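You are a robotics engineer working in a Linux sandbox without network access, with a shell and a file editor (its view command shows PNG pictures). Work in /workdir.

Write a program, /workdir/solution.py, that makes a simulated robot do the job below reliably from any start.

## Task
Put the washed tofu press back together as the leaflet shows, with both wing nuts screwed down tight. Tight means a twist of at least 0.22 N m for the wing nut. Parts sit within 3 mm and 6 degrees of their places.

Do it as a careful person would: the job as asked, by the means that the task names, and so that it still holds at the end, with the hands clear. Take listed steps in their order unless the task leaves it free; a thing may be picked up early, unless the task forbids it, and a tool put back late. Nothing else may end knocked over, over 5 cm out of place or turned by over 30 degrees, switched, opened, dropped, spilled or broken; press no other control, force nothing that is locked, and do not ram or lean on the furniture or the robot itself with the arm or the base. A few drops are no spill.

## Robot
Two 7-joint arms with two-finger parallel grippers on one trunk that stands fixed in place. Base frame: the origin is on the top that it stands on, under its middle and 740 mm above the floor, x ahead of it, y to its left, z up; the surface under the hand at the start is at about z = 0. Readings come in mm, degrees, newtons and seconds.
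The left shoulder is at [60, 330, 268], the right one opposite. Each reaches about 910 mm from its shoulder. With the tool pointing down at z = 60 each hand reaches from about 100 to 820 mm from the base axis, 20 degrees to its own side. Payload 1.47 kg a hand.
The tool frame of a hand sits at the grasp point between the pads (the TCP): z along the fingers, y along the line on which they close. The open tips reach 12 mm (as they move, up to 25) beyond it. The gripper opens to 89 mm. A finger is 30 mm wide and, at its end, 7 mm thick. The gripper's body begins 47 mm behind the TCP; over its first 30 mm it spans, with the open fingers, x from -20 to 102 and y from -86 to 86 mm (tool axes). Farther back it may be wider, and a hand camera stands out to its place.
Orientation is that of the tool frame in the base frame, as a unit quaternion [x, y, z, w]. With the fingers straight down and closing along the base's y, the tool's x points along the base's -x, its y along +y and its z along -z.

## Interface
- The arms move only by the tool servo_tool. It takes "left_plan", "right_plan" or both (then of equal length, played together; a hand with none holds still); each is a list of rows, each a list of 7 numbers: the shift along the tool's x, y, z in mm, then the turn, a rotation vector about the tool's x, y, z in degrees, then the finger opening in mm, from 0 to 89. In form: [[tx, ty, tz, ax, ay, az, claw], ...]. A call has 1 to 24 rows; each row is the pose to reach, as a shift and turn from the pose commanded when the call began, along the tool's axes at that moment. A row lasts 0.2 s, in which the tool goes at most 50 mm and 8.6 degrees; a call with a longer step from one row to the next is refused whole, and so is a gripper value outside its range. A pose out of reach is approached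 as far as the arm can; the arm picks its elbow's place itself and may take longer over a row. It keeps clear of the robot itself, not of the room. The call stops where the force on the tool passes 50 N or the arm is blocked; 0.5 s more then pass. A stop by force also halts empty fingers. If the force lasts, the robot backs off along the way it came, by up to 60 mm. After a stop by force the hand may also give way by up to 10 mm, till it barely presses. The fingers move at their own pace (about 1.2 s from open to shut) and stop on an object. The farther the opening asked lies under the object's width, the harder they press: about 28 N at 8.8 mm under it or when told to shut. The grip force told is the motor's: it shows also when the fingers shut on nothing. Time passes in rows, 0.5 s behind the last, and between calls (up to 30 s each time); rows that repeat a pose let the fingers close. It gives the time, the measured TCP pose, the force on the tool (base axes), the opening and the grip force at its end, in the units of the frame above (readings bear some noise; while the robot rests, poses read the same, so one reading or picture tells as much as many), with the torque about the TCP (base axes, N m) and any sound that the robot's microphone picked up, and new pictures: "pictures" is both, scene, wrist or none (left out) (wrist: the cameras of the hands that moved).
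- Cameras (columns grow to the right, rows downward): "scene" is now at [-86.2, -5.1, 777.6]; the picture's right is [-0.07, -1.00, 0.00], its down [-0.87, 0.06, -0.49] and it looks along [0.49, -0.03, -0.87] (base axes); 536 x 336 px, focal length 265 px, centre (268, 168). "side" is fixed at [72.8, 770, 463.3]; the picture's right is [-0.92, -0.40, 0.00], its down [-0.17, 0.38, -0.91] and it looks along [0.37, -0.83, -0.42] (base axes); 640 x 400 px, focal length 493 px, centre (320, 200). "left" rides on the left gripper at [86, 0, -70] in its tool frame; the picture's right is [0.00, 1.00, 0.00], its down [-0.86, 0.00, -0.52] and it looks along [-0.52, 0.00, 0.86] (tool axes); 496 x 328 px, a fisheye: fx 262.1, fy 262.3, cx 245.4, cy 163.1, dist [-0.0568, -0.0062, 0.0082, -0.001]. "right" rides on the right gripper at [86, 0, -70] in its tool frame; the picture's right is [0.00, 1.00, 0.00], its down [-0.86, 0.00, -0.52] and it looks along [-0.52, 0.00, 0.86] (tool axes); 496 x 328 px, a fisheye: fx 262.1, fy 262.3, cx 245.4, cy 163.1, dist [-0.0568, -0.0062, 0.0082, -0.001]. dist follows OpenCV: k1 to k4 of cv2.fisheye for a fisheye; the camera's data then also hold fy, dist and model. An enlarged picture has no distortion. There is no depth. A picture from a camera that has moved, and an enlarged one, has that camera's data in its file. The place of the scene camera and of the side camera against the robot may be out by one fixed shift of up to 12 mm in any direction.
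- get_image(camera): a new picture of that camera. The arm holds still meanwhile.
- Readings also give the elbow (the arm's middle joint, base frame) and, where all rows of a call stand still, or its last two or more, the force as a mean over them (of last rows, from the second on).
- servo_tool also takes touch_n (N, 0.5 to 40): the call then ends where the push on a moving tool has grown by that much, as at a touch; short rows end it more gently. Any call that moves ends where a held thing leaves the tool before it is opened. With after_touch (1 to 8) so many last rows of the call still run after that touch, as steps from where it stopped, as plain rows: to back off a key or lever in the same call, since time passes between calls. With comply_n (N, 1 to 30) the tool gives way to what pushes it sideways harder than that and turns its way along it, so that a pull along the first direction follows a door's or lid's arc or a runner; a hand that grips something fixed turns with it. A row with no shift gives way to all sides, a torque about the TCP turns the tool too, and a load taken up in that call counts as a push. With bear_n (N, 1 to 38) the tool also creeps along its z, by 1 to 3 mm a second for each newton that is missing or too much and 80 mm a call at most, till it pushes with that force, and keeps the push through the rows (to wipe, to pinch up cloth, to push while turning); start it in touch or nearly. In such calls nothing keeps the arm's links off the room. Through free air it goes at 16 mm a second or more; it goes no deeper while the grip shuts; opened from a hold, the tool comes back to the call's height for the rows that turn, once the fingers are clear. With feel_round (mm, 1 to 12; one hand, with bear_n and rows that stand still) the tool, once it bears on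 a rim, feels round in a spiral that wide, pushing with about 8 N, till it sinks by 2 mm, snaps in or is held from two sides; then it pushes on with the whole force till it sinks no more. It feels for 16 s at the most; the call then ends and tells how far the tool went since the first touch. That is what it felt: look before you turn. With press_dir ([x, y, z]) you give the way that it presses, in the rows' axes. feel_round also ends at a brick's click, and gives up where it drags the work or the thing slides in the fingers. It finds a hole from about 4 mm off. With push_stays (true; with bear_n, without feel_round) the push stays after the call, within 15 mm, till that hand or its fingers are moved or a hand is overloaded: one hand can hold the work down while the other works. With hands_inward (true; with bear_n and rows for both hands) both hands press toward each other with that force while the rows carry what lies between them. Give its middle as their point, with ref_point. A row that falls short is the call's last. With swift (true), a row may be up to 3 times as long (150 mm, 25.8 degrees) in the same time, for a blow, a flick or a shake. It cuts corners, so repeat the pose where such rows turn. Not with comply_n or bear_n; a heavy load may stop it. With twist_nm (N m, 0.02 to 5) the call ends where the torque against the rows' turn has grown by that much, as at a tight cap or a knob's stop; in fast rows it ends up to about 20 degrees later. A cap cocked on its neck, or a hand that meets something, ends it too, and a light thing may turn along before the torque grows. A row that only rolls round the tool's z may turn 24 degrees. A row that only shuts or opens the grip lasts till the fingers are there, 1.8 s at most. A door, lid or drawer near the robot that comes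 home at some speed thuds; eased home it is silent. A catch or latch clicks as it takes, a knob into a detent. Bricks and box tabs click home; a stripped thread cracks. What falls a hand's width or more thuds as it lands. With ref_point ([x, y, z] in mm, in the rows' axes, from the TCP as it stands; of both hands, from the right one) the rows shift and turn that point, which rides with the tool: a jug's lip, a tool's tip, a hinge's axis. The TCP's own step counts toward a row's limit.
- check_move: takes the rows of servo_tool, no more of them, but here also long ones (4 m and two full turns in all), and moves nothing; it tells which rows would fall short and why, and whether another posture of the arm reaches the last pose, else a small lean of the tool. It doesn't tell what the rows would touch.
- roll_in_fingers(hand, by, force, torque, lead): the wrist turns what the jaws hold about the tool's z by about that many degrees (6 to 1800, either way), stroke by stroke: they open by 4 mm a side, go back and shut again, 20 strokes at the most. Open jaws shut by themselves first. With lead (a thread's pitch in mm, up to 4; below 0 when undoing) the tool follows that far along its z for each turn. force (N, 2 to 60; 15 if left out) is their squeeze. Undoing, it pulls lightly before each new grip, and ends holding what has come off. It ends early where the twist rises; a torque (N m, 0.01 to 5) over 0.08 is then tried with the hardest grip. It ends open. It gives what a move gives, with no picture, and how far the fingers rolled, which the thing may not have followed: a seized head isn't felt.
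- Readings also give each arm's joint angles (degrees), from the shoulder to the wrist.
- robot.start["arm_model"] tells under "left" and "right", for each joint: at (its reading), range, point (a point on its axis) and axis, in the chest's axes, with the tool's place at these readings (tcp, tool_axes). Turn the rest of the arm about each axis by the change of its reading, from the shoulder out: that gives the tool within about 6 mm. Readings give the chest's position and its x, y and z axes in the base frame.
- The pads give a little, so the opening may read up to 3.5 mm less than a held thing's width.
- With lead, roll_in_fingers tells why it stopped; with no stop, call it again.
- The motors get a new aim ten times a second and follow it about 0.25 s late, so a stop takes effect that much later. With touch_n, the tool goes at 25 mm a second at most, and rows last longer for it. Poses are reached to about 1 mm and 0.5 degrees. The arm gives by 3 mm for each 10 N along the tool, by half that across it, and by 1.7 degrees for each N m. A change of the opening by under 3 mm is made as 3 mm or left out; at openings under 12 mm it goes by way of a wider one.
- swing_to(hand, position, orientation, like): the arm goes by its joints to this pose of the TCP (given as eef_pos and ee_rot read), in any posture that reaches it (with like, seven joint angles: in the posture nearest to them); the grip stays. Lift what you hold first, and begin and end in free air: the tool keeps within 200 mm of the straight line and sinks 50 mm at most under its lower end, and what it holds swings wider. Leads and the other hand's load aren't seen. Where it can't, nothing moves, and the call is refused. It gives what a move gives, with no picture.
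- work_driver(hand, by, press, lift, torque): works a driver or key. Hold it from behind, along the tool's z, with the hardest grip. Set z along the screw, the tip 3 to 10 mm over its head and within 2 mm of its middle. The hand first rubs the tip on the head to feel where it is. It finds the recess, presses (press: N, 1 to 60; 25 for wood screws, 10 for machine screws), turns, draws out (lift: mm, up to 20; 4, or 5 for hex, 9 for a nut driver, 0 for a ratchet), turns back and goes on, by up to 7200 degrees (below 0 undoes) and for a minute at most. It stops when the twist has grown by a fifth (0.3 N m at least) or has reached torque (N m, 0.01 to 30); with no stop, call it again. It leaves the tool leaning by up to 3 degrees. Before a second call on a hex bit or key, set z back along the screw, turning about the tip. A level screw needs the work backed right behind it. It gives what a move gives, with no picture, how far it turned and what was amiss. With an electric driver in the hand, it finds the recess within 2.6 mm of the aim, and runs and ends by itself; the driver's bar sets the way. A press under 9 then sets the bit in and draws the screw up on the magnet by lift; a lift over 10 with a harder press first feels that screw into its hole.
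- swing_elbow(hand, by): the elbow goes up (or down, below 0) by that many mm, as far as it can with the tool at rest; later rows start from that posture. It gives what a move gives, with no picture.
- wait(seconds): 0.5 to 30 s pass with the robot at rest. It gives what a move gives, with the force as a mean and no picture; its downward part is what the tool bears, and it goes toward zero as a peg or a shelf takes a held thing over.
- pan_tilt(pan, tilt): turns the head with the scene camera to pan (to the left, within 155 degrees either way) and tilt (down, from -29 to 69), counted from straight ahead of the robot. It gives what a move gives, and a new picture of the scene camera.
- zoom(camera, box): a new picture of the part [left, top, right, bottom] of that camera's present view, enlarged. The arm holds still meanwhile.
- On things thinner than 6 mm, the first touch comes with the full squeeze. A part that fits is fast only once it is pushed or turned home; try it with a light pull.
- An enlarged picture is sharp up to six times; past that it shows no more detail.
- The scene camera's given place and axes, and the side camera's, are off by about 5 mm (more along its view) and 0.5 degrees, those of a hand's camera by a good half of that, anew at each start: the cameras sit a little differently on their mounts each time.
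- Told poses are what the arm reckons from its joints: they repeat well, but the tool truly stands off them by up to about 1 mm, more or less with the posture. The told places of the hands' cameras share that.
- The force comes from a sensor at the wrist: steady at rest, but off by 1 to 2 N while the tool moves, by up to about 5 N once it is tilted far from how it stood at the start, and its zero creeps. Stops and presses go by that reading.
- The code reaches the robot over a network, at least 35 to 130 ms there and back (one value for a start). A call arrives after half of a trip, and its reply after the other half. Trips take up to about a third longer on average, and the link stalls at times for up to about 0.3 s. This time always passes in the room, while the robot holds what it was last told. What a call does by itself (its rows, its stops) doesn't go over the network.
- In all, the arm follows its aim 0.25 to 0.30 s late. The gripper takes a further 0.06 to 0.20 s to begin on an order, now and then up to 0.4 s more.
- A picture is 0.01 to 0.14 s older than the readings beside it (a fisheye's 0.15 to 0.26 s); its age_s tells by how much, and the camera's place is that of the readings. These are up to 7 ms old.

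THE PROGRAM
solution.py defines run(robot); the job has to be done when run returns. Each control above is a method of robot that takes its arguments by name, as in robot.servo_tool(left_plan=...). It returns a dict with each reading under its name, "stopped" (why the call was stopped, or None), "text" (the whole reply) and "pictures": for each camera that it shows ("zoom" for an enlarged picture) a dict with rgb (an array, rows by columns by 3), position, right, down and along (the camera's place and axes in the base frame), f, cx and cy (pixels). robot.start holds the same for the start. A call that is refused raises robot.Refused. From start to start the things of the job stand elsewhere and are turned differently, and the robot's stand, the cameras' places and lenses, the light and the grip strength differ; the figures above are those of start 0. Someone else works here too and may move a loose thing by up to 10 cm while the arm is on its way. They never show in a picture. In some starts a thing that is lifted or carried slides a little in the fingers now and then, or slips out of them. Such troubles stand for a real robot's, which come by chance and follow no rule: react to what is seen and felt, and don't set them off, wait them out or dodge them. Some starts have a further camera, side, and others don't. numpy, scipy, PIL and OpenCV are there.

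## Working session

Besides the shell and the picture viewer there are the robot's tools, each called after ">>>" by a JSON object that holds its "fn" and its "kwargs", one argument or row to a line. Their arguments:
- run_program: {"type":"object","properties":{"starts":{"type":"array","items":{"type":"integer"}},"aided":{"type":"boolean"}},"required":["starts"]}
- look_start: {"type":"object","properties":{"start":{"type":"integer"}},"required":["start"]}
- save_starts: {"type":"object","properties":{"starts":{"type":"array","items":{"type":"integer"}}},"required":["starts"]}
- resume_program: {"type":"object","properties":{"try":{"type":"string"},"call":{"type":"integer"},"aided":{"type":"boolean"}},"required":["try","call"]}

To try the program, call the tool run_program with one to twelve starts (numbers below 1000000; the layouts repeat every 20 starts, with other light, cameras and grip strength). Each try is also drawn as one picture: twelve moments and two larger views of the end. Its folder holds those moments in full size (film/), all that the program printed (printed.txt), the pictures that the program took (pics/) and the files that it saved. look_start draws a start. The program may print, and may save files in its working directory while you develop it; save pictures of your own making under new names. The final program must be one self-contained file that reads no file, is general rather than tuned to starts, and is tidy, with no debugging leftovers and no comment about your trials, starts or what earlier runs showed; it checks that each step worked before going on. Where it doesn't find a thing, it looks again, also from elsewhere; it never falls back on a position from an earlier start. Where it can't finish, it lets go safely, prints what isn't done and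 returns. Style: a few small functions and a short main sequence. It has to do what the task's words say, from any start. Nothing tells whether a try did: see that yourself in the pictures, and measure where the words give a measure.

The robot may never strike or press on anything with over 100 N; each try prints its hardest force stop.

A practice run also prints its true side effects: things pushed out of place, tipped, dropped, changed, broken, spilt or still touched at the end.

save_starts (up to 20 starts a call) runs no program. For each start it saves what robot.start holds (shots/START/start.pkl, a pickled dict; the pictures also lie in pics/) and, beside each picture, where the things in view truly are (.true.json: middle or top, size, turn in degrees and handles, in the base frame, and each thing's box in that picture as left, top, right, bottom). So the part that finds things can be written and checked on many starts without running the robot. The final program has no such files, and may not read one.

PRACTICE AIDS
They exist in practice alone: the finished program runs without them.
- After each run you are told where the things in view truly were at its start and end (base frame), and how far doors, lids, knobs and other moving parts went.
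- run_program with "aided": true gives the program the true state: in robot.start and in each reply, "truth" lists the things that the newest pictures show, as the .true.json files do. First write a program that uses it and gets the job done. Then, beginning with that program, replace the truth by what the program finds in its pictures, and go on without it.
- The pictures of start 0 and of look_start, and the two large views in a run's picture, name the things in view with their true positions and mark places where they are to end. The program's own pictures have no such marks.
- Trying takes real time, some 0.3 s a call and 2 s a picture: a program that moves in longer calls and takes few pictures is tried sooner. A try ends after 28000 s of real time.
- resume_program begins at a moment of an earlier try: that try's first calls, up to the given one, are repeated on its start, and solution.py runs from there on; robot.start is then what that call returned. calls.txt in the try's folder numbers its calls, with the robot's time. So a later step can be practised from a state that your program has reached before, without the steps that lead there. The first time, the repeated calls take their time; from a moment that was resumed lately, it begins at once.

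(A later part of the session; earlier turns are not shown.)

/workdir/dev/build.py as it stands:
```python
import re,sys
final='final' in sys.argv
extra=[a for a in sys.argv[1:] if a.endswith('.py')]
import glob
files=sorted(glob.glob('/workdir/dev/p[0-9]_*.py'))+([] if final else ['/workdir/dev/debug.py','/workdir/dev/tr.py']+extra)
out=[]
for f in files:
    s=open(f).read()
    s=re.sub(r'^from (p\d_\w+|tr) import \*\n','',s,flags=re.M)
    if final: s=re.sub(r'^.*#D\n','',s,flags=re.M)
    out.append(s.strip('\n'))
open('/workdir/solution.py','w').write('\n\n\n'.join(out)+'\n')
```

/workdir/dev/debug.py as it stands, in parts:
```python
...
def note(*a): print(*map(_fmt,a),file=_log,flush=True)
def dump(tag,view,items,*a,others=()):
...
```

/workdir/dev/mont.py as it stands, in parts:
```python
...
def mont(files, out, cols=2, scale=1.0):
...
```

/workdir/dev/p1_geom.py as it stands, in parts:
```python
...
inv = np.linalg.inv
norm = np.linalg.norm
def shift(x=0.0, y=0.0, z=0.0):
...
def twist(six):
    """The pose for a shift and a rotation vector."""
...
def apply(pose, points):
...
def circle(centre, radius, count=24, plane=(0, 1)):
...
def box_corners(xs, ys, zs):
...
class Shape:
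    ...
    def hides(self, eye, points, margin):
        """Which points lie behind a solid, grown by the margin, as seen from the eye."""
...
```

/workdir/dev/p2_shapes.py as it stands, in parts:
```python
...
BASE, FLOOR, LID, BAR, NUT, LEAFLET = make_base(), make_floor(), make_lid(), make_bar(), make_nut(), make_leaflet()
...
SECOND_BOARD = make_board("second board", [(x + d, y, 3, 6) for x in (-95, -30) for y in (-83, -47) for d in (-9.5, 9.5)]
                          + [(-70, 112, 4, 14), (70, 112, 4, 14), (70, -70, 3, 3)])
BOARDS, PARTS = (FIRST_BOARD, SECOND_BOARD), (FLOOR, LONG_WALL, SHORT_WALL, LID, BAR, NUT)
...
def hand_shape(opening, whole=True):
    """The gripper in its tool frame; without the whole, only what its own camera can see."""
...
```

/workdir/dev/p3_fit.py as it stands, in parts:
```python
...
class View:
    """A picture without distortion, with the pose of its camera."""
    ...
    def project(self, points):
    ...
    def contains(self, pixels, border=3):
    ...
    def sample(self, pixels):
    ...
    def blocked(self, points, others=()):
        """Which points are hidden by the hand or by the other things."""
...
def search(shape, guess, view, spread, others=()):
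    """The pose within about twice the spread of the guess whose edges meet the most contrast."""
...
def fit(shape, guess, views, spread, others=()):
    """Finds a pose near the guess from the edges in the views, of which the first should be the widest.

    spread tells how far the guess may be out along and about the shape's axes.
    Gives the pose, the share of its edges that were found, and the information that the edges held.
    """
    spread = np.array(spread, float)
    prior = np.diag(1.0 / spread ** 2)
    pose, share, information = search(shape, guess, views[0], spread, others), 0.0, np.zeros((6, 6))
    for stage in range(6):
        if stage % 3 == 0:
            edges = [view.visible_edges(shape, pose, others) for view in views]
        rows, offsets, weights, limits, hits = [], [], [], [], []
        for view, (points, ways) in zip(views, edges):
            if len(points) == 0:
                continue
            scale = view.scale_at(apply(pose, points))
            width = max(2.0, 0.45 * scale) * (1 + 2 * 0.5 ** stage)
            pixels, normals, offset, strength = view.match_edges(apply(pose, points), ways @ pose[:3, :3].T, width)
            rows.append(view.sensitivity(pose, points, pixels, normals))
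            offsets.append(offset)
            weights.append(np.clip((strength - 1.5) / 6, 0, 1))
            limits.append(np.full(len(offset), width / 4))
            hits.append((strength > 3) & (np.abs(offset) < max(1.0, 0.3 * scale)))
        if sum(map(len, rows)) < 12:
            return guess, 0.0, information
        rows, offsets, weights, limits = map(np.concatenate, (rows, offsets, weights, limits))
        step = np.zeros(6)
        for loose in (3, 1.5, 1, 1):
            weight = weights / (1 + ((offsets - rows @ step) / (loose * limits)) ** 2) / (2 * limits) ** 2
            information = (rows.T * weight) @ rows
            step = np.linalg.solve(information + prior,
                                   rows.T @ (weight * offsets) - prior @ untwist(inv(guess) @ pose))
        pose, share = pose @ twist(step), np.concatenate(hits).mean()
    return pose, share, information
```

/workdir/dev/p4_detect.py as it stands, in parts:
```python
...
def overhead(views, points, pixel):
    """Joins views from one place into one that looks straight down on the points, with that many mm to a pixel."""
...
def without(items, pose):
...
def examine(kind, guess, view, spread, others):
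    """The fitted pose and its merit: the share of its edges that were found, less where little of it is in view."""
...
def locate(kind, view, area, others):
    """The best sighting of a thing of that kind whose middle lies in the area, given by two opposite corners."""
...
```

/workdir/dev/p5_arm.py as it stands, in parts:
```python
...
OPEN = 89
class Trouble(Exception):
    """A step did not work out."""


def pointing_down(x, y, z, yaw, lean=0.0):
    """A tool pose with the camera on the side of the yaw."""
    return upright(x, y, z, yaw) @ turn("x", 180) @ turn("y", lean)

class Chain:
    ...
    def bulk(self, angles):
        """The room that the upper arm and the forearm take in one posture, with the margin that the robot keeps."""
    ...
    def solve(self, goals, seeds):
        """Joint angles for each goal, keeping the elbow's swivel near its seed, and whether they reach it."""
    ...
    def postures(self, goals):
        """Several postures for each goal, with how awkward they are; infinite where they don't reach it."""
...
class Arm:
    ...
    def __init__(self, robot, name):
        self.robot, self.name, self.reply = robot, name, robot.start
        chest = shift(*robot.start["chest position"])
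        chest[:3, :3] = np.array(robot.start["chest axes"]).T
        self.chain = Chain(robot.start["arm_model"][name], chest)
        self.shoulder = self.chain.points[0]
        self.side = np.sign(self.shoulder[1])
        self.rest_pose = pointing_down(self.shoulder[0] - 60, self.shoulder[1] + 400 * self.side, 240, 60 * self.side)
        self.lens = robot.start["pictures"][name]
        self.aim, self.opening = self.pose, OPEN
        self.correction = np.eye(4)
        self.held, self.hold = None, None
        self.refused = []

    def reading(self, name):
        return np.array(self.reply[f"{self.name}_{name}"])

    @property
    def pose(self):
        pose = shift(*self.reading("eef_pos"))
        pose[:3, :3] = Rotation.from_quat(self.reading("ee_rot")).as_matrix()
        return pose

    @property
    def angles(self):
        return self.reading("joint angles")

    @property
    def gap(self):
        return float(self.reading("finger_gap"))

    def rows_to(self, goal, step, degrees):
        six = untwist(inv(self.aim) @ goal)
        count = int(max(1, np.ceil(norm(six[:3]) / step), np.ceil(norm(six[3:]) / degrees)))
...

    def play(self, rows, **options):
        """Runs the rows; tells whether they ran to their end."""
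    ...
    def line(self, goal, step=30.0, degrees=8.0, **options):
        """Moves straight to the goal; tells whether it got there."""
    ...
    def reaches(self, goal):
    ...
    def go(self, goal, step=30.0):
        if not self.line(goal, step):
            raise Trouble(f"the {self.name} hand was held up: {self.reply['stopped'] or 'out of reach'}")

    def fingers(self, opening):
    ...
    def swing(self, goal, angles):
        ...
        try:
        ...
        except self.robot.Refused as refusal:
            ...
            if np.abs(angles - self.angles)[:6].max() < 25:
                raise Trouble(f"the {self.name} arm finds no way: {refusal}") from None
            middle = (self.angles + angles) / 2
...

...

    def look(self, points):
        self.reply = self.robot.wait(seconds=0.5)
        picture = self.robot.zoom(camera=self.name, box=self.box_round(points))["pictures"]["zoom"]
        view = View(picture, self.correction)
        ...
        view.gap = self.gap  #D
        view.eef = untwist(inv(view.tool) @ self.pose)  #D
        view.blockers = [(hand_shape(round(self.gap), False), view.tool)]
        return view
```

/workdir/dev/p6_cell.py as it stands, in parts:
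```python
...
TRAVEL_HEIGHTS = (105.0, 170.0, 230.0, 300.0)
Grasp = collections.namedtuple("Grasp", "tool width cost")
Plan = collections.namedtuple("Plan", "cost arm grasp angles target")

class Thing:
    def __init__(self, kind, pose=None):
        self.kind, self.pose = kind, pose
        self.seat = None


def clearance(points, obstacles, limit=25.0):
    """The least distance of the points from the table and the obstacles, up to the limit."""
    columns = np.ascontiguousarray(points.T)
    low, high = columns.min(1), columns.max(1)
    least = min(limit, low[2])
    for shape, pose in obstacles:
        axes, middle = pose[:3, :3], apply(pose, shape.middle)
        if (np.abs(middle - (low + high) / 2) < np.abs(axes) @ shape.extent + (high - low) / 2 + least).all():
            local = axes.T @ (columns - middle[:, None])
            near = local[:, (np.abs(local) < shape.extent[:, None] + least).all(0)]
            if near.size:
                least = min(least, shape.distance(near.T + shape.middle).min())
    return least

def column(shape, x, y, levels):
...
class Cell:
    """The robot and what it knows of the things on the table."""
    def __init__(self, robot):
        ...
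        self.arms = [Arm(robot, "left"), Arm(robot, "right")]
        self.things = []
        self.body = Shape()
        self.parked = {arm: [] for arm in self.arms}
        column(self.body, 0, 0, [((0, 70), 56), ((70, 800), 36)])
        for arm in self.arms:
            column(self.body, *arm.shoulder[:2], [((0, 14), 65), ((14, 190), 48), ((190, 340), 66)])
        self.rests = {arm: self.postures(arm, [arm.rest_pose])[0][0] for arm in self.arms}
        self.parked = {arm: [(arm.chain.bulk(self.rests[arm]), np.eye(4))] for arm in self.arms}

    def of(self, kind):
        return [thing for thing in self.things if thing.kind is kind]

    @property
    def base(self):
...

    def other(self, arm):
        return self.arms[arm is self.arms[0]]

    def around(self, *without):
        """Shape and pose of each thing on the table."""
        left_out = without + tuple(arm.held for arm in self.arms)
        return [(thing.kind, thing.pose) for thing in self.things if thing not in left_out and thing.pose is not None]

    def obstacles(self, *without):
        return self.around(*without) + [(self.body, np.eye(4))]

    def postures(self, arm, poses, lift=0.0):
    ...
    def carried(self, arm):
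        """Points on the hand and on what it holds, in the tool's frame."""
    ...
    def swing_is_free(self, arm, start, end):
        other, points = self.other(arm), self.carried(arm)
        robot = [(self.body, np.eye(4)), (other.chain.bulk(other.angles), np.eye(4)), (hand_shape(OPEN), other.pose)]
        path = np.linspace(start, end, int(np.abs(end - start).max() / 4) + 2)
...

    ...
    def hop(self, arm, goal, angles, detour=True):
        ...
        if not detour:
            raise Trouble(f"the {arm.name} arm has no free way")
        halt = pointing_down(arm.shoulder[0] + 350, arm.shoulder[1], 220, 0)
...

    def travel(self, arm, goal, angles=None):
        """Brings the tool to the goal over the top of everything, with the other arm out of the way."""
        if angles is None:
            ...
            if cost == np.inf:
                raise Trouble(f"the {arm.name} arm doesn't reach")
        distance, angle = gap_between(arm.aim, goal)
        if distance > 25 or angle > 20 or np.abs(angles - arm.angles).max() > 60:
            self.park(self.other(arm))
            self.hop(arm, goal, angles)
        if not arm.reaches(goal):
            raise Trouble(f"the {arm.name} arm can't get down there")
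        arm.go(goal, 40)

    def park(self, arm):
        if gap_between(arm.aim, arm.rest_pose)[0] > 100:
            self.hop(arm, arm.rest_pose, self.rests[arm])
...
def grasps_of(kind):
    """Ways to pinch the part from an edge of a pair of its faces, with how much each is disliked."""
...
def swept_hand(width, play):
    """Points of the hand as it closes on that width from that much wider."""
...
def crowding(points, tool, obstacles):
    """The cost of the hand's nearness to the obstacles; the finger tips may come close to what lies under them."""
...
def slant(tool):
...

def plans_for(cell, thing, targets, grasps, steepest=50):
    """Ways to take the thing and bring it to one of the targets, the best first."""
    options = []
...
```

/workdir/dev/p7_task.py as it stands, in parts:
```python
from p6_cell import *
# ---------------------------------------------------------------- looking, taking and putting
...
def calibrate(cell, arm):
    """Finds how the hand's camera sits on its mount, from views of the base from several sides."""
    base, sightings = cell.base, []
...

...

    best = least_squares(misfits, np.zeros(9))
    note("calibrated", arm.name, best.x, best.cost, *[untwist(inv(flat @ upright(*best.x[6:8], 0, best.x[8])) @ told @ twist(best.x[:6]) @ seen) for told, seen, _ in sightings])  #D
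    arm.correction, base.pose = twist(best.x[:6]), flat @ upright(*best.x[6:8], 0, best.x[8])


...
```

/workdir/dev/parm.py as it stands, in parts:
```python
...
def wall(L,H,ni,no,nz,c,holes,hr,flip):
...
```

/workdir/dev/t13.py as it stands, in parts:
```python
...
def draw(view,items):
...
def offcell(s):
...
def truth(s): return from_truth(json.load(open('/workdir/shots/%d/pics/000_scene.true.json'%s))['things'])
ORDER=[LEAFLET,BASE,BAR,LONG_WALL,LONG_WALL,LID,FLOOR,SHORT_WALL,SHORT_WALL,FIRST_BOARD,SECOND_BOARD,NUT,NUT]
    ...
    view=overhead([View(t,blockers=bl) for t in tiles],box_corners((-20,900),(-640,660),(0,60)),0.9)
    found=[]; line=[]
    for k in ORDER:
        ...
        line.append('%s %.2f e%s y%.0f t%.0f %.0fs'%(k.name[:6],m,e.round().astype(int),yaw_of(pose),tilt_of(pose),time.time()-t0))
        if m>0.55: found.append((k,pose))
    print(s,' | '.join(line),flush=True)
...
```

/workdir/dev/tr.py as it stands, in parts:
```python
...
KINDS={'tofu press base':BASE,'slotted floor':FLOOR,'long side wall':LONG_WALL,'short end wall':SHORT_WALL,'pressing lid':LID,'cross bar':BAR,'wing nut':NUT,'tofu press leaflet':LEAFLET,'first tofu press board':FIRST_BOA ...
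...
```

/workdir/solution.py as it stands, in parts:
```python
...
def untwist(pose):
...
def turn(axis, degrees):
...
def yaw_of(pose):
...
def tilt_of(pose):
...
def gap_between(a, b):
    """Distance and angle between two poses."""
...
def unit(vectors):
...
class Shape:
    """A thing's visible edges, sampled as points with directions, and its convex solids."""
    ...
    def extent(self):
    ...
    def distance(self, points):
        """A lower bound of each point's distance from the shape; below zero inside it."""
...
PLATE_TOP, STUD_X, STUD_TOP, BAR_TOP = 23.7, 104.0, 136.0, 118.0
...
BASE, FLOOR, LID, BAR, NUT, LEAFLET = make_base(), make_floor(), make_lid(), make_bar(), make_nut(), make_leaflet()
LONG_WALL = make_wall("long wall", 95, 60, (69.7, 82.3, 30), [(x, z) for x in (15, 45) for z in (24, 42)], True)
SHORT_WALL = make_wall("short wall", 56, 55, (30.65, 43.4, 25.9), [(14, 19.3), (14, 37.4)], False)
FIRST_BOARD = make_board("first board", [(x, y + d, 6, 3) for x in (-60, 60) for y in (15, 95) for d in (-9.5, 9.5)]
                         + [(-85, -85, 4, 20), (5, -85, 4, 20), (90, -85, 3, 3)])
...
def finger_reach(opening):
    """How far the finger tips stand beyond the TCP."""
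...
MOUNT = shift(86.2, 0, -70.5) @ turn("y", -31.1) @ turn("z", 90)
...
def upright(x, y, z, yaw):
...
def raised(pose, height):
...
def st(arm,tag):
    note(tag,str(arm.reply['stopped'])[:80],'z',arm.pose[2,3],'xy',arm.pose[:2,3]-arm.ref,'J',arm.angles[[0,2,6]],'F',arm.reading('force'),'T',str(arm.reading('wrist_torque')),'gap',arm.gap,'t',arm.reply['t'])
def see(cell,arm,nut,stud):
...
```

```bash
cd /workdir/dev; export OMP_NUM_THREADS=1 OPENBLAS_NUM_THREADS=1; sed -i 's/if m>0.55:/if m>(0.6 if k is NUT else 0.75):/; s/^ORDER=.*/ORDER=[LEAFLET,BASE,LONG_WALL,LONG_WALL,SHORT_WALL,SHORT_WALL,LID,BAR,FLOOR,FIRST_BOARD,SECOND_BOARD,NUT,NUT]/; s/ %.0fs.%(k.name\[:6\],m,e.round().astype(int),yaw_of(pose),tilt_of(pose),time.time()-t0))/'"'"'%(k.name[:4],m,e.round().astype(int),yaw_of(pose),tilt_of(pose)))/' t13.py; (python3 t13.py 0 1 2 4 6 > ../tmp/o1.txt &  python3 t13.py 9 13 15 16 > ../tmp/o2.txt; wait); cat ../tmp/o1.txt ../tmp/o2.txt | sed 's/  */ /g'
```

```text
0 leaf 0.99 e[19 11 -4] y-0 t0 | base 0.97 e[8 9 5] y34 t1 | long 0.91 e[ 9 9 11] y87 t0 | long 0.91 e[ 9 8 10] y87 t0 | shor 0.95 e[6 9 3] y180 t0 | shor 0.93 e[7 9 3] y180 t0 | lid 0.94 e[ 8 7 -2] y77 t1 | cros 0.99 e[14 3 -8] y77 t10 | slot 0.97 e[11 12 6] y85 t12 | firs 1.00 e[11 11 5] y-93 t1 | seco 0.98 e[8 8 0] y-90 t0 | wing 0.91 e[ 8 11 9] y171 t91 | wing 0.59 e[5 6 5] y180 t81
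1 leaf 0.99 e[ 8 1 -3] y-0 t0 | base 0.90 e[-4 -5 7] y172 t0 | long 0.92 e[-5 -5 9] y84 t0 | long 0.91 e[-5 -5 9] y84 t0 | shor 0.90 e[-4 -6 6] y10 t0 | shor 0.88 e[-4 -6 6] y10 t0 | lid 0.98 e[-2 -7 5] y112 t1 | cros 0.97 e[-1 -5 2] y129 t7 | slot 0.46 e[ 44 -637 2] y12 t15 | firs 0.91 e[-2 -3 2] y-96 t0 | seco 0.96 e[-2 -7 3] y-80 t0 | wing 0.80 e[ -2 -10 -3] y-2 t88 | wing nut none
2 leaf 1.00 e[20 3 -3] y-0 t0 | base 0.97 e[-8 2 17] y158 t0 | long 0.93 e[-7 3 18] y93 t0 | long 0.91 e[-7 2 18] y93 t0 | shor 0.93 e[-7 2 14] y13 t0 | shor 0.92 e[373 460 -1] y12 t7 | lid 0.96 e[-5 2 13] y113 t0 | cros 0.98 e[ 1 -1 5] y102 t2 | slot 0.95 e[-5 6 12] y82 t9 | firs 0.88 e[-4 4 12] y-87 t1 | seco 0.92 e[-3 -2 4] y-77 t1 | wing 0.94 e[-4 6 5] y-156 t90 | wing 0.76 e[ 1 -5 -5] y-29 t93
4 leaf 0.98 e[29 -2 0] y-2 t0 | base 0.94 e[-1 -7 22] y177 t0 | long 0.96 e[ 3 -5 18] y91 t0 | long 0.83 e[ 6 -3 11] y91 t1 | shor 0.94 e[ 0 -9 19] y12 t1 | shor 0.93 e[ 0 -8 20] y11 t0 | lid 0.93 e[-1 -8 21] y20 t1 | cros 0.99 e[-1 -7 24] y102 t2 | slot 0.48 e[ 33 -643 0] y13 t13 | firs 0.74 e[8 1 0] y-89 t0 | seco 0.73 e[ 23 625 0] y-89 t1 | wing 0.87 e[ 6 -1 4] y78 t89 | wing 0.83 e[ 9 -18 -1] y57 t87
6 leaf 0.99 e[10 0 -3] y-0 t0 | base 0.96 e[-1 -6 7] y156 t0 | long 0.92 e[-4 -7 9] y87 t0 | long 0.92 e[-4 -6 8] y87 t0 | shor 0.91 e[ 0 -8 6] y177 t0 | shor 0.90 e[-1 -7 6] y177 t0 | lid 0.97 e[ 2 -8 4] y79 t1 | cros 0.97 e[ 6 -9 -2] y85 t3 | slot 0.78 e[-2 -7 6] y44 t8 | firs 0.94 e[ 0 -5 2] y-93 t0 | seco 0.97 e[ 0 -7 5] y-93 t0 | wing 0.94 e[-2 -6 3] y-161 t89 | wing 0.70 e[ 3 -13 -4] y-148 t89
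9 leaf 1.00 e[-11 3 2] y0 t0 | base 0.96 e[-12 4 2] y104 t1 | long 0.93 e[-13 2 5] y94 t1 | long 0.92 e[-13 2 2] y94 t0 | shor 0.93 e[-12 4 2] y3 t1 | shor 0.90 e[-12 4 2] y3 t0 | lid 0.96 e[-10 2 -2] y111 t0 | cros 0.96 e[-8 2 -7] y92 t1 | slot 1.00 e[-14 1 8] y61 t8 | firs 0.84 e[ -8 -626 -3] y-87 t1 | seco 0.79 e[-12 634 -1] y-85 t1 | wing 0.86 e[-11 2 0] y-89 t96 | wing 0.44 e[-9 -4 10] y130 t10
13 leaf 0.99 e[ 0 -2 9] y-0 t1 | base 0.96 e[ 2 -3 4] y46 t1 | long 0.93 e[ 0 -3 7] y90 t0 | long 0.92 e[ 0 -3 7] y90 t0 | shor 0.91 e[ 2 -3 4] y176 t0 | shor 0.88 e[ 2 -3 4] y176 t1 | lid 0.79 e[ 4 -5 2] y90 t2 | cros 0.92 e[ 8 -7 -3] y159 t8 | slot 0.99 e[ 0 -4 8] y67 t13 | firs 0.91 e[ 3 -2 2] y-89 t0 | seco 0.97 e[ 4 -4 0] y-94 t0 | wing 0.92 e[ 1 -4 8] y103 t87 | wing 0.51 e[ 0 -8 3] y-143 t85
15 leaf 0.94 e[24 -3 3] y0 t1 | base 0.96 e[12 -8 11] y19 t1 | long 0.92 e[13 -8 12] y79 t1 | long 0.90 e[12 -9 12] y79 t1 | shor 0.88 e[15 -9 8] y173 t1 | shor 0.85 e[14 -9 9] y173 t1 | lid 0.97 e[14 -9 10] y83 t2 | cros 0.98 e[ 19 -10 5] y81 t4 | slot 0.45 e[ 60 -635 -5] y-7 t2 | firs 0.91 e[ -10 -659 9] y-97 t1 | seco 0.80 e[ 42 644 4] y-101 t1 | wing 0.89 e[16 -5 1] y28 t91 | wing 0.88 e[14 -8 8] y28 t91
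16 leaf 0.97 e[-2 7 -1] y1 t0 | base 0.99 e[-2 3 -1] y165 t1 | long 0.92 e[-6 4 -3] y92 t1 | long 0.91 e[-6 4 -2] y92 t1 | shor 0.92 e[ 0 2 -2] y4 t1 | shor 0.91 e[ 1 2 -2] y3 t1 | lid 0.92 e[ 5 1 -6] y94 t1 | cros 0.90 e[-3 5 1] y92 t2 | slot 0.98 e[-7 1 3] y31 t7 | firs 0.84 e[-5 4 -5] y-88 t1 | seco 0.85 e[ 0 2 -4] y-86 t0 | wing 0.96 e[-4 1 1] y-118 t92 | wing 0.48 e[274 392 -2] y-149 t129
```

```bash
cd /workdir/dev; python3 - <<'EOF'
import pickle,numpy as np,cv2
from mont import mont
p,tiles,hand=pickle.load(open('/workdir/runs/008_start1/survey.pkl','rb'))
ims=[v['rgb'][...,::-1] for h in hand for v in h]
mont(ims,'/workdir/tmp/m.png',4,0.8)
EOF
python3 t13.py 2 v | grep -a 'short wall'
```

```text
    short wall 0.71 0.93 [ 213. -218.   23.] 13 0 False
    short wall 0.69 0.91 [ 228. -281.   23.] 13 0 False
    short wall 0.59 0.71 [381. 145.   8.] 3 8 False
    short wall 0.57 0.69 [317. 141.   8.] 3 8 False
    short wall 0.53 0.49 [ 208. -291.   12.] 17 9 False
    short wall 0.53 0.54 [ 198. -240.   14.] -167 107 False
    short wall 0.53 0.71 [259. 137.  12.] 3 9 False
    short wall 0.52 0.8 [ 547. -206.    8.] 169 6 False
    short wall 0.69 0.91 [ 228. -281.   23.] 13 0 False
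    short wall 0.59 0.71 [381. 145.   8.] 3 8 False
    short wall 0.57 0.69 [317. 141.   8.] 3 8 False
    short wall 0.53 0.49 [ 208. -291.   12.] 17 9 False
    short wall 0.53 0.71 [259. 137.  12.] 3 9 False
    short wall 0.52 0.8 [ 547. -206.    8.] 169 6 False
    short wall 0.52 0.52 [ 316. -371.   10.] 112 14 False
    short wall 0.51 0.92 [593. 243.   7.] 12 7 False
```

View /workdir/tmp/m.png

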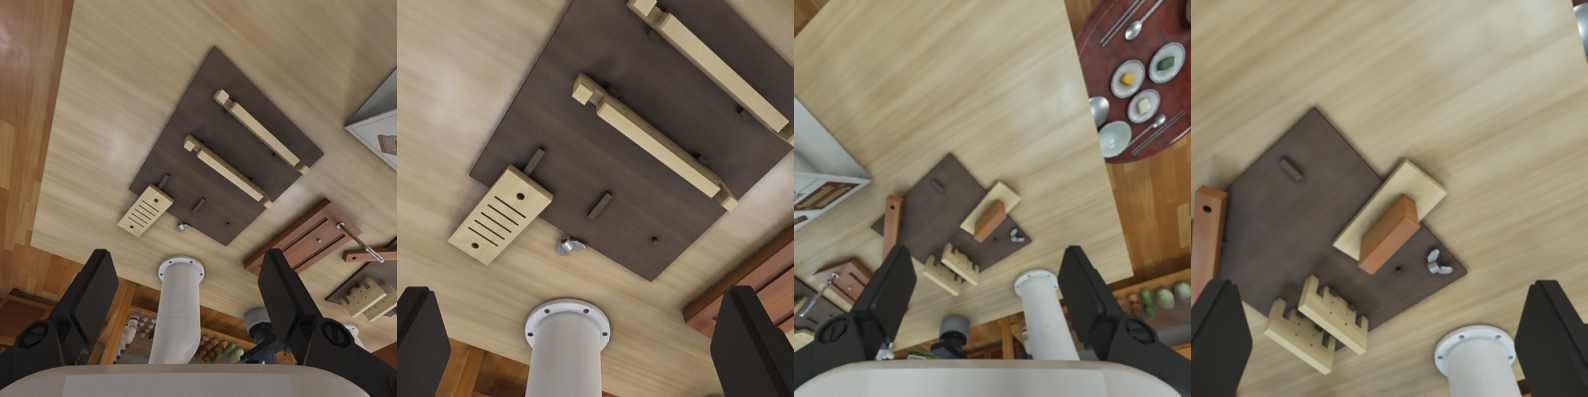

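```bash
cd /workdir/dev; python3 - <<'EOF'
s=open('p3_fit.py').read()
s=s.replace('''        rows, offsets, weights, limits, hits = [], [], [], [], []''','''        rows, offsets, weights, limits, hits, facings = [], [], [], [], [], []''')
s=s.replace('''            hits.append((strength > 3) & (np.abs(offset) < max(1.0, 0.3 * scale)))
''','''            hits.append((strength > 3) & (np.abs(offset) < max(1.0, 0.3 * scale)))
            facings.append(normals)
''')
s=s.replace('''        rows, offsets, weights, limits = map(np.concatenate, (rows, offsets, weights, limits))''','''        rows, offsets, weights, limits, hits, facings = map(np.concatenate, (rows, offsets, weights, limits, hits, facings))''')
s=s.replace('''        pose, share = pose @ twist(step), np.concatenate(hits).mean()
    return pose, share, information''','''        pose = pose @ twist(step)
    facing = (facings @ circle((0, 0), 1, 16).T) ** 4
    return pose, (hits.mean() + (hits @ facing / (facing.sum(0) + 0.5)).min()) / 2, information''')
s=s.replace("pose, share, information = search(shape, guess, views[0], spread, others), 0.0, np.zeros((6, 6))","pose, information = search(shape, guess, views[0], spread, others), np.zeros((6, 6))")
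s=s.replace("Gives the pose, the share of its edges that were found, and the information that the edges held.","Gives the pose, the share of its edges that were found (the direction with the fewest counts for half), and the\n    information that the edges held.")
open('p3_fit.py','w').write(s)
s=open('t13.py').read()
s=s[:s.index("    found=[]; line=[]")]+'''    base=[t for t in T if t.kind is BASE][0].pose
    m,pose=locate(BASE,view,((20,-580),(620,580)),[])
    for _ in range(2):
        pose=fit(BASE,pose,[view],(8,8,15,.7,.7,2))[0]
        d=shift(*(base[:3,3]-pose[:3,3])); view.pose=d@view.pose; pose=d@pose
    views=[view]+[View(h[0]) for h in hand]
    for v in views[1:]: v.blockers=[(hand_shape(89,False),v.pose@inv(MOUNT))]+bl[:1]
    out=[]
    for v in views:
      found=[]; line=[]
      for k in ORDER:
        if v is not view and k in (LEAFLET,BASE): found.append((k,[t.pose for t in T if t.kind is k][0])); continue
        m,pose=locate(k,v,((20,-580),(620,580)) if v is view else ((20,0),(620,580)) if v is views[1] else ((20,-580),(620,0)),found)
        if pose is None: continue
        e=min((apply(pose,k.middle)-apply(t.pose,k.middle) for t in T if t.kind is k),key=norm,default=np.full(3,999.))
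        line.append('%s %d/%s'%(k.name[:3],m*100,int(norm(e)) if norm(e)<25 else 'X'))
        if m>(0.6 if k is NUT else 0.75): found.append((k,pose))
      print(s,' '.join(line),flush=True)
      cv2.imwrite('/workdir/tmp/s%d_%d.png'%(s,views.index(v)),draw(v,found))
'''
s=s.replace("FIRST_BOARD,SECOND_BOARD,NUT","NUT")
open('t13.py','w').write(s)
EOF
export OMP_NUM_THREADS=1 OPENBLAS_NUM_THREADS=1; time (python3 t13.py 0 1 2 4 6 > ../tmp/o1.txt &  python3 t13.py 9 11 13 15 16 > ../tmp/o2.txt; wait); cat ../tmp/o1.txt ../tmp/o2.txt
```

```text
0 lea 96/6 bas 96/0 lon 85/5 lon 84/5 sho 91/3 sho 89/2 lid 80/5 cro 98/13 slo 91/3 win 87/5 win 39/X
0 lon 87/10 lon 85/9 sho 62/X sho 62/X lid 53/X cro 59/X slo 88/7 win 45/X win 45/X
0 lon 40/X lon 40/X sho 79/1 sho 76/1 lid 96/4 cro 97/4 slo 16/X win 92/5
1 lea 98/5 bas 88/0 lon 88/3 lon 82/4 sho 88/0 sho 87/1 lid 97/2 cro 88/4 slo 34/X win 74/2 win 53/2
1 lon 85/5 lon 81/5 sho 65/X sho 65/X lid 70/X cro 73/X slo 99/6 win 76/4 win 66/X
1 lon 46/X lon 46/X sho 84/2 sho 75/2 lid 75/2 cro 78/22 slo 40/X win 89/5 win 57/9
2 lea 98/4 bas 91/0 lon 90/1 lon 85/1 sho 89/1 sho 87/1 lid 90/3 cro 88/16 slo 99/2 win 87/3 win 77/1
2 lon 80/9 lon 75/8 sho 56/X sho 56/X lid 70/X cro 73/X slo 87/7 win 58/X win 58/X
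2 lon 48/X lon 48/X sho 81/6 sho 79/6 lid 70/5 cro 77/5 slo 38/X win 83/11
4 lea 89/5 bas 93/0 lon 91/2 lon 76/2 sho 92/1 sho 91/1 lid 91/1 cro 93/7 slo 33/X win 86/4 win 75/3
4 lon 81/2 lon 73/2 sho 67/X sho 67/X lid 49/X cro 57/X slo 96/0 win 79/11 win 53/13
4 lon 47/X lon 47/X sho 83/5 sho 69/1 lid 92/3 cro 92/2 slo 43/X win 86/9 win 68/X
6 lea 96/5 bas 94/0 lon 86/4 lon 85/3 sho 90/0 sho 89/0 lid 96/2 cro 89/10 slo 69/4 win 92/3 win 78/6
6 lon 71/6 lon 71/6 sho 66/X sho 66/X lid 76/X cro 91/X slo 94/4 win 81/6 win 18/X
6 lon 53/X lon 53/X sho 84/8 sho 77/X lid 98/7 cro 88/X slo 49/X win 84/11 win 69/16
9 lea 99/0 bas 92/0 lon 86/2 lon 85/4 sho 90/0 sho 89/0 lid 92/3 cro 89/9 slo 99/7 win 78/1 win 38/X
9 lon 83/5 lon 79/5 sho 68/X sho 68/X lid 62/X cro 71/X slo 90/4 win 83/9
9 lon 49/X lon 49/X sho 87/4 sho 83/4 lid 81/6 cro 90/11 slo 53/X win 58/7 win 58/7
11 lea 99/4 bas 89/0 lon 86/2 lon 86/3 sho 92/1 sho 89/1 lid 75/5 cro 97/5 slo 34/X win 76/5 win 72/3
11 lon 84/6 lon 81/1 sho 67/X sho 67/X lid 57/X cro 49/X slo 99/1 win 71/6
11 lon 50/X lon 50/X sho 81/7 sho 74/7 lid 79/9 cro 95/5 slo 44/X win 78/15 win 60/X
13 lea 97/5 bas 95/0 lon 86/3 lon 85/3 sho 89/0 sho 86/1 lid 72/1 cro 79/0 slo 97/5 win 85/5 win 58/8
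13 lon 79/7 lon 78/5 sho 59/X sho 59/X lid 52/X cro 70/X slo 83/10 win 72/18
13 lon 41/X lon 41/X sho 83/3 sho 80/3 lid 83/3 cro 75/3 slo 40/X win 92/5
15 lea 95/16 bas 92/0 lon 87/1 lon 78/3 sho 85/2 sho 82/0 lid 96/1 cro 95/7 slo 37/X win 85/6 win 83/1
15 lon 77/4 lon 77/3 sho 61/X sho 61/X lid 47/X cro 66/X slo 98/6 win 57/X win 57/X
15 lon 51/X lon 51/X sho 83/1 sho 80/1 lid 86/1 cro 83/14 slo 42/X win 92/6 win 75/X
16 lea 95/3 bas 98/0 lon 87/4 lon 85/3 sho 88/3 sho 87/4 lid 86/9 cro 52/X slo 97/5 win 95/9 win 48/X
16 lon 87/9 lon 81/5 sho 67/X sho 67/X lid 67/X cro 69/X slo 84/7 win 82/18 win 84/17
16 lon 58/X lon 58/X sho 82/8 sho 74/8 lid 87/10 cro 88/6 slo 36/X win 80/16 win 35/X
real	4m34.509s
user	9m0.277s
sys	0m2.890s
```

```bash
cd /workdir/dev; cat > t14.py <<'EOF'
from t13 import *
R=collections.defaultdict(list)
for s in (0,1,2,4,6,9,11,13,15,16):
    p,tiles,hand=pickle.load(open('/workdir/runs/008_start%d/survey.pkl'%s,'rb'))
    cell=offcell(s); T=truth(s)
    bl=[(cell.body,np.eye(4))]+[b for a in cell.arms for b in cell.parked[a]]
    bl[0][0].hulls.pop(1); bl[0][0].solids.pop(1)
    view=overhead([View(t,blockers=bl) for t in tiles],box_corners((-20,900),(-640,660),(0,60)),0.9)
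    base=[t for t in T if t.kind is BASE][0].pose
    pose=base
    for _ in range(2):
        pose=fit(BASE,pose,[view],(8,8,15,.7,.7,2))[0]
        d=shift(*(base[:3,3]-pose[:3,3])); view.pose=d@view.pose; pose=d@pose
    views=[view]+[View(h[1]) for h in hand]
    for v in views[1:]: v.blockers=[(hand_shape(89,False),v.pose@inv(MOUNT))]+bl[:1]
    for v in views:
        items=[(t.kind,t.pose) for t in T]
        def add(name,c):
            if len(c)<20: return
            c=c+5; R[name].append(np.r_[np.median(c[:,1]/c[:,0]),np.median(c[:,2]/c[:,0]),np.median(c.mean(1))])
        for t in T:
            o=without(items,t.pose)
            m,pose=examine(t.kind,t.pose,v,(4,4,5,4,4,2.5),o)
            if m<0.6: continue
            P=t.kind.skin; P=P[~t.kind.hides(apply(inv(pose),v.pose[:3,3]),P,-0.1)]; W=apply(pose,P)
            k=v.contains(v.project(W))&~v.blocked(W,o)
            if k.any(): add(t.kind.name,v.sample(v.project(W[k])[None])[0])
        W=np.c_[np.random.uniform(100,550,800),np.random.uniform(-560,560,800),np.zeros(800)]
        k=v.contains(v.project(W))&~v.blocked(W,items); add('table',v.sample(v.project(W[k])[None])[0])
for n,r in R.items(): r=np.array(r); print(n.ljust(14),len(r),'g/r',np.percentile(r[:,0],(0,50,100)),'b/r',np.percentile(r[:,1],(0,50,100)),'L',np.percentile(r[:,2],(0,50,100)).round())
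EOF
python3 t14.py
```

```text
base           10 g/r [0.63 0.67 0.71] b/r [0.4  0.45 0.53] L [ 78.  97. 126.]
slotted floor  16 g/r [0.85 0.92 0.96] b/r [0.62 0.74 0.79] L [115. 160. 187.]
long wall      38 g/r [0.77 0.88 0.94] b/r [0.53 0.67 0.76] L [ 68.  98. 148.]
short wall     40 g/r [0.79 0.87 0.93] b/r [0.53 0.65 0.76] L [ 81. 119. 175.]
cross bar      20 g/r [0.63 0.71 0.8 ] b/r [0.41 0.51 0.71] L [ 92. 113. 166.]
wing nut       30 g/r [0.89 0.95 1.02] b/r [0.76 0.88 1.05] L [ 77. 107. 137.]
leaflet        10 g/r [0.93 1.   1.05] b/r [0.85 0.99 1.09] L [132. 169. 198.]
second board   20 g/r [0.8  0.87 0.93] b/r [0.65 0.77 0.89] L [ 61.  83. 108.]
first board    20 g/r [0.8  0.87 0.92] b/r [0.64 0.77 0.87] L [46. 70. 85.]
table          30 g/r [0.83 0.9  0.96] b/r [0.6  0.72 0.82] L [110. 154. 194.]
lid            19 g/r [0.65 0.86 0.9 ] b/r [0.41 0.64 0.72] L [ 61. 101. 157.]
```

```bash
cd /workdir/dev; git init -q . 2>/dev/null; git add -A >/dev/null 2>&1; git -c user.name=a -c user.email=a@b commit -qm wip; mv p7_task.py old_task.py
python3 - <<'EOF'
s=open('p6_cell.py').read()
s=s.replace('''class Thing:
    def __init__(self, kind, pose=None):
        self.kind, self.pose = kind, pose
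        self.seat = None
''','''class Thing:
    """A thing's pose is None while it is not known; its seat is its pose on the base, once it is there."""

    def __init__(self, kind, pose=None):
        self.kind, self.pose, self.seat = kind, pose, None
        self.sought_at = []

    @property
    def middle(self):
        return apply(self.pose, self.kind.middle)

    @property
    def outline(self):
        return apply(self.pose, self.kind.corners)

    def lose(self):
        self.sought_at.append(self.pose)
        self.pose = self.seat = None
''')
s=s.replace('''        self.things = []
        self.body = Shape()
        self.parked = {arm: [] for arm in self.arms}
        column(self.body, 0, 0, [((0, 70), 56), ((70, 800), 36)])
''','''        self.things = [Thing(kind) for kind in (LEAFLET, BASE, LONG_WALL, LONG_WALL, SHORT_WALL, SHORT_WALL, LID, BAR,
                                                FLOOR, NUT, NUT, *BOARDS)]
        self.head_correction = np.eye(4)
        self.body, self.mast = Shape(), Shape()
        self.parked = {arm: [] for arm in self.arms}
        column(self.body, 0, 0, [((0, 70), 56), ((70, 300), 36)])
        column(self.mast, 0, 0, [((300, 800), 36)])
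''')
s=s.replace('''        self.rests = {arm: self.postures(arm, [arm.rest_pose])[0][0] for arm in self.arms}
''','''            arm.blockers = [(self.body, np.eye(4))]
        self.frame = [(self.body, np.eye(4)), (self.mast, np.eye(4))]
        self.rests = {arm: self.postures(arm, [arm.rest_pose])[0][0] for arm in self.arms}
''')
s=s.replace('''    def of(self, kind):
        return [thing for thing in self.things if thing.kind is kind]
''','''    def of(self, *kinds):
        return [thing for thing in self.things if thing.kind in kinds]
''')
s=s.replace('''    def other(self, arm):''','''    def set_base(self, pose):
        self.base.pose = pose
        for thing in self.things:
            if thing.seat is not None:
                thing.pose = pose @ thing.seat

    def holder(self, thing=None):
        """The arm that holds the thing, or anything."""
        return next((arm for arm in self.arms if arm.held and thing in (None, arm.held)), None)

    def other(self, arm):''')
s=s.replace('''    def obstacles(self, *without):
        return self.around(*without) + [(self.body, np.eye(4))]
''','''    def obstacles(self, *left_out):
        return self.around(*left_out) + self.frame

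    def occluders(self, thing):
        """All that may hide the thing, with what the hands hold."""
        return [(other.kind, other.pose) for other in self.things if other is not thing and other.pose is not None]
''')
s=s.replace('''    def around(self, *without):
        """Shape and pose of each thing on the table."""
        left_out = without + tuple(arm.held for arm in self.arms)
''','''    def around(self, *left_out):
        """Shape and pose of each thing on the table."""
        left_out += tuple(arm.held for arm in self.arms)
''')
s=s.replace("robot = [(self.body, np.eye(4)), (other.chain.bulk(other.angles), np.eye(4)), (hand_shape(OPEN), other.pose)]","robot = self.frame + [(other.chain.bulk(other.angles), np.eye(4)), (hand_shape(OPEN), other.pose)]")
s=s.replace('''            raise Trouble(f"the {arm.name} arm has no free way")''','''            raise NoWay(f"the {arm.name} arm has no free way")''')
s=s.replace('''raise Trouble(f"the {arm.name} arm doesn't reach")''','''raise NoWay(f"the {arm.name} arm doesn't reach")''')
s=s.replace('''raise Trouble(f"the {arm.name} arm can't get down there")''','''raise NoWay(f"the {arm.name} arm can't get down there")''')
s=s.replace('''        """Brings the tool to the goal over the top of everything, with the other arm out of the way."""''','''        """Brings the tool to the goal over the top of everything, with the other arm out of the way if it is idle."""''')
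s=s.replace('''            self.park(self.other(arm))
''','''            if self.other(arm).held is None:
                self.park(self.other(arm))
''')
s=s.replace('''        arm.go(goal, 40)

    def park''','''        arm.go(goal, 40)
        arm.check_hold()

    def park''')
a=s.index('def plans_for(')
s=s[:a]+'''def plans_for(cell, thing, start, targets, grasps, steepest=50, breadth=3.5):
    """Ways to take the thing from the start and bring it to one of the targets, the best first."""
    options = []
    for grasp in grasps:
        first = slant(start @ grasp.tool)
        for target in targets if first < 50 else ():
            last = slant(target @ grasp.tool)
            if last < steepest:
                options.append((grasp.cost + (first / 45) ** 2 + (last / 45) ** 2, grasp, target))
    options.sort(key=lambda option: option[0])
    obstacles, plans = cell.obstacles(thing), []
    for batch in range(0, len(options), 120):
        if plans and options[batch][0] + 7 > plans[0].cost + breadth:
            break
        free = []
        for cost, grasp, target in options[batch:batch + 120]:
            cost += crowding(swept_hand(grasp.width, 8), target @ grasp.tool, obstacles)
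            if cost < np.inf:
                hand = swept_hand(grasp.width, grasp.play)
                cost += crowding(hand, start @ grasp.tool, obstacles)
                if cost < np.inf and thing.kind.distance(apply(grasp.tool, hand)).min() > 3:
                    free.append((cost, grasp, target))
        for arm in cell.arms if free else ():
            angles, first = cell.postures(arm, [start @ grasp.tool for _, grasp, _ in free], 110)
            last = cell.postures(arm, [target @ grasp.tool for _, grasp, target in free], 110)[1]
            plans += [Plan(cost + first[k] + last[k], arm, grasp, angles[k], target)
                      for k, (cost, grasp, target) in enumerate(free) if first[k] + last[k] < np.inf]
        plans.sort(key=lambda plan: plan.cost)
    return plans


def free_places(cell, thing, attitude):
    """Poses in that attitude on open, level ground, some on either side of the table."""
    corners = apply(attitude, thing.kind.corners)
    low, high = corners.min(0), corners.max(0)
    attitude = shift(*-(low + high)[:2] / 2, -low[2]) @ attitude
    ground = box_corners(*[np.linspace(-half, half, int(half / 4)) for half in (high - low)[:2] / 2 + 22], [0])
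    obstacles, places = cell.obstacles(thing), []
    boards = [item for item in obstacles if item[0] in BOARDS]
    for side in SIDES:
        spots = sorted(itertools.product(range(160, 520, 30), range(side * 90, side * 500, side * 30)),
                       key=lambda spot: norm(np.subtract(spot, (380, side * 280))))
        poses = (upright(*spot, z, yaw) for spot in spots for z in (8, 0) for yaw in range(0, 360, 30))
        level = (pose for pose in poses if clearance(apply(raised(pose, 5), ground), obstacles) > 4.5
                 and (pose[2, 3] == 0 or any(board.distance(apply(inv(at) @ raised(pose, -4), ground)).max() < 0
                                             for board, at in boards)))
        places += [pose @ attitude for pose in itertools.islice(level, 20)]
    return places
'''
s=s.replace('Grasp = collections.namedtuple("Grasp", "tool width cost")','Grasp = collections.namedtuple("Grasp", "tool width cost play", defaults=[14])')
open('p6_cell.py','w').write(s)

s=open('p5_arm.py').read()
s=s.replace('''    """A step did not work out."""
''','''    """A step did not work out."""


class NoWay(Trouble):
    """The arm can't go where it should."""
''')
s=s.replace('''raise Trouble(f"the {self.name} arm finds no way: {refusal}") from None''','''raise NoWay(f"the {self.name} arm finds no way: {refusal}") from None''')
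s=s.replace('''        self.correction = np.eye(4)
        self.held, self.hold = None, None
''','''        self.correction, self.bias, self.blockers = np.eye(4), np.eye(4), []
        self.held, self.hold, self.width = None, None, None
''')
s=s.replace('''    def rows_to(self''','''    @property
    def load_pose(self):
        return self.pose @ self.bias @ self.hold

    def check_hold(self):
        if self.held and abs(self.gap - self.width) > 5:
            thing, self.held = self.held, None
            thing.pose = self.load_pose
            thing.lose()
            raise Trouble(f"the {thing.kind.name} slipped out")

    def rows_to(self''')
s=s.replace('''        view.blockers = [(hand_shape(round(self.gap), False), view.tool)]
''','''        view.blockers = [(hand_shape(round(self.gap), False), view.tool)] + self.blockers
        self.bias = inv(self.pose) @ view.tool
        if self.held:
            self.held.pose = self.load_pose
''')
s=s.replace('''        view.eef = untwist(inv(view.tool) @ self.pose)  #D
''','')
s=s.replace('''    def look(self, points):
        self.reply = self.robot.wait(seconds=0.5)
''','''    def look(self, points, settle=True):
        if settle:
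            self.reply = self.robot.wait(seconds=0.5)
            self.check_hold()
''')
open('p5_arm.py','w').write(s)
EOF
cat > p7_look.py <<'EOF'
from p6_cell import *
# ---------------------------------------------------------------- looking

TABLE = ((20, -600), (620, 600))
LOOKOUTS = ((270, 370), (310, -360), (330, 0), (130, 170), (130, -170), (480, 330), (480, -330), (150, 480), (150, -480))
SURE, LIKELY = 0.68, 0.55


def surest(sightings):
    return max(sightings, key=lambda sighting: sighting.merit)


def square(middle, half):
    return middle[:2] - half, middle[:2] + half


def outward(arm, point):
    return np.degrees(np.arctan2(*(point[1::-1] - arm.shoulder[1::-1])))


def face(cell, arm, point, distance, slants):
    """Aims the hand's camera at the point with the first of these swivels and leans that works, if any does."""
    for swivel, lean in slants:
        eye = pointing_down(0, 0, 0, outward(arm, point) + swivel, lean) @ MOUNT
        eye[:3, 3] = point - distance * eye[:3, 2]
        if clearance(apply(eye @ inv(MOUNT), cell.carried(arm)), cell.obstacles(), 30) > 25:
            try:
                cell.travel(arm, eye @ inv(MOUNT))
                return True
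            except NoWay:
                pass
    return False


def face_anyhow(cell, point, distance, first_swivel=0):
    """Gives the arm that then looks at the point, or None."""
    slants = [(first_swivel + swivel, lean) for swivel in (0, 50, -50, 110, -110) for lean in (0, 20, 35)]
    arms = [cell.holder()] if cell.holder() else sorted(cell.arms, key=lambda arm: norm(arm.aim[:3, 3] - point))
    return next((arm for arm in arms if face(cell, arm, point, distance, slants)), None)


def overview(cell):
    """The table as the head sees it, joined from enlarged tiles."""
    for arm in cell.arms:
        cell.park(arm)
    whole = View(cell.robot.pan_tilt(pan=0, tilt=62)["pictures"]["scene"])
    volume = box_corners((-20, 900), (-640, 660), (0, 60))
    pixels = np.clip(whole.project(volume), 0, whole.shown.shape[::-1])
    xs, ys = (np.linspace(low, high, count).tolist() for low, high, count in zip(pixels.min(0), pixels.max(0), (5, 4)))
    blockers = cell.frame[:1] + [item for arm in cell.arms for item in cell.parked[arm]]
    tiles = [cell.robot.zoom(camera="scene", box=[xs[i], ys[j], xs[i + 1], ys[j + 1]])["pictures"]["zoom"]
             for i in range(4) for j in range(3)]
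    view = overhead([View(tile, blockers=blockers) for tile in tiles], volume, 0.9)
    view.pose = cell.head_correction @ view.pose
    return view


def lookout(cell, spot, swivel=0):
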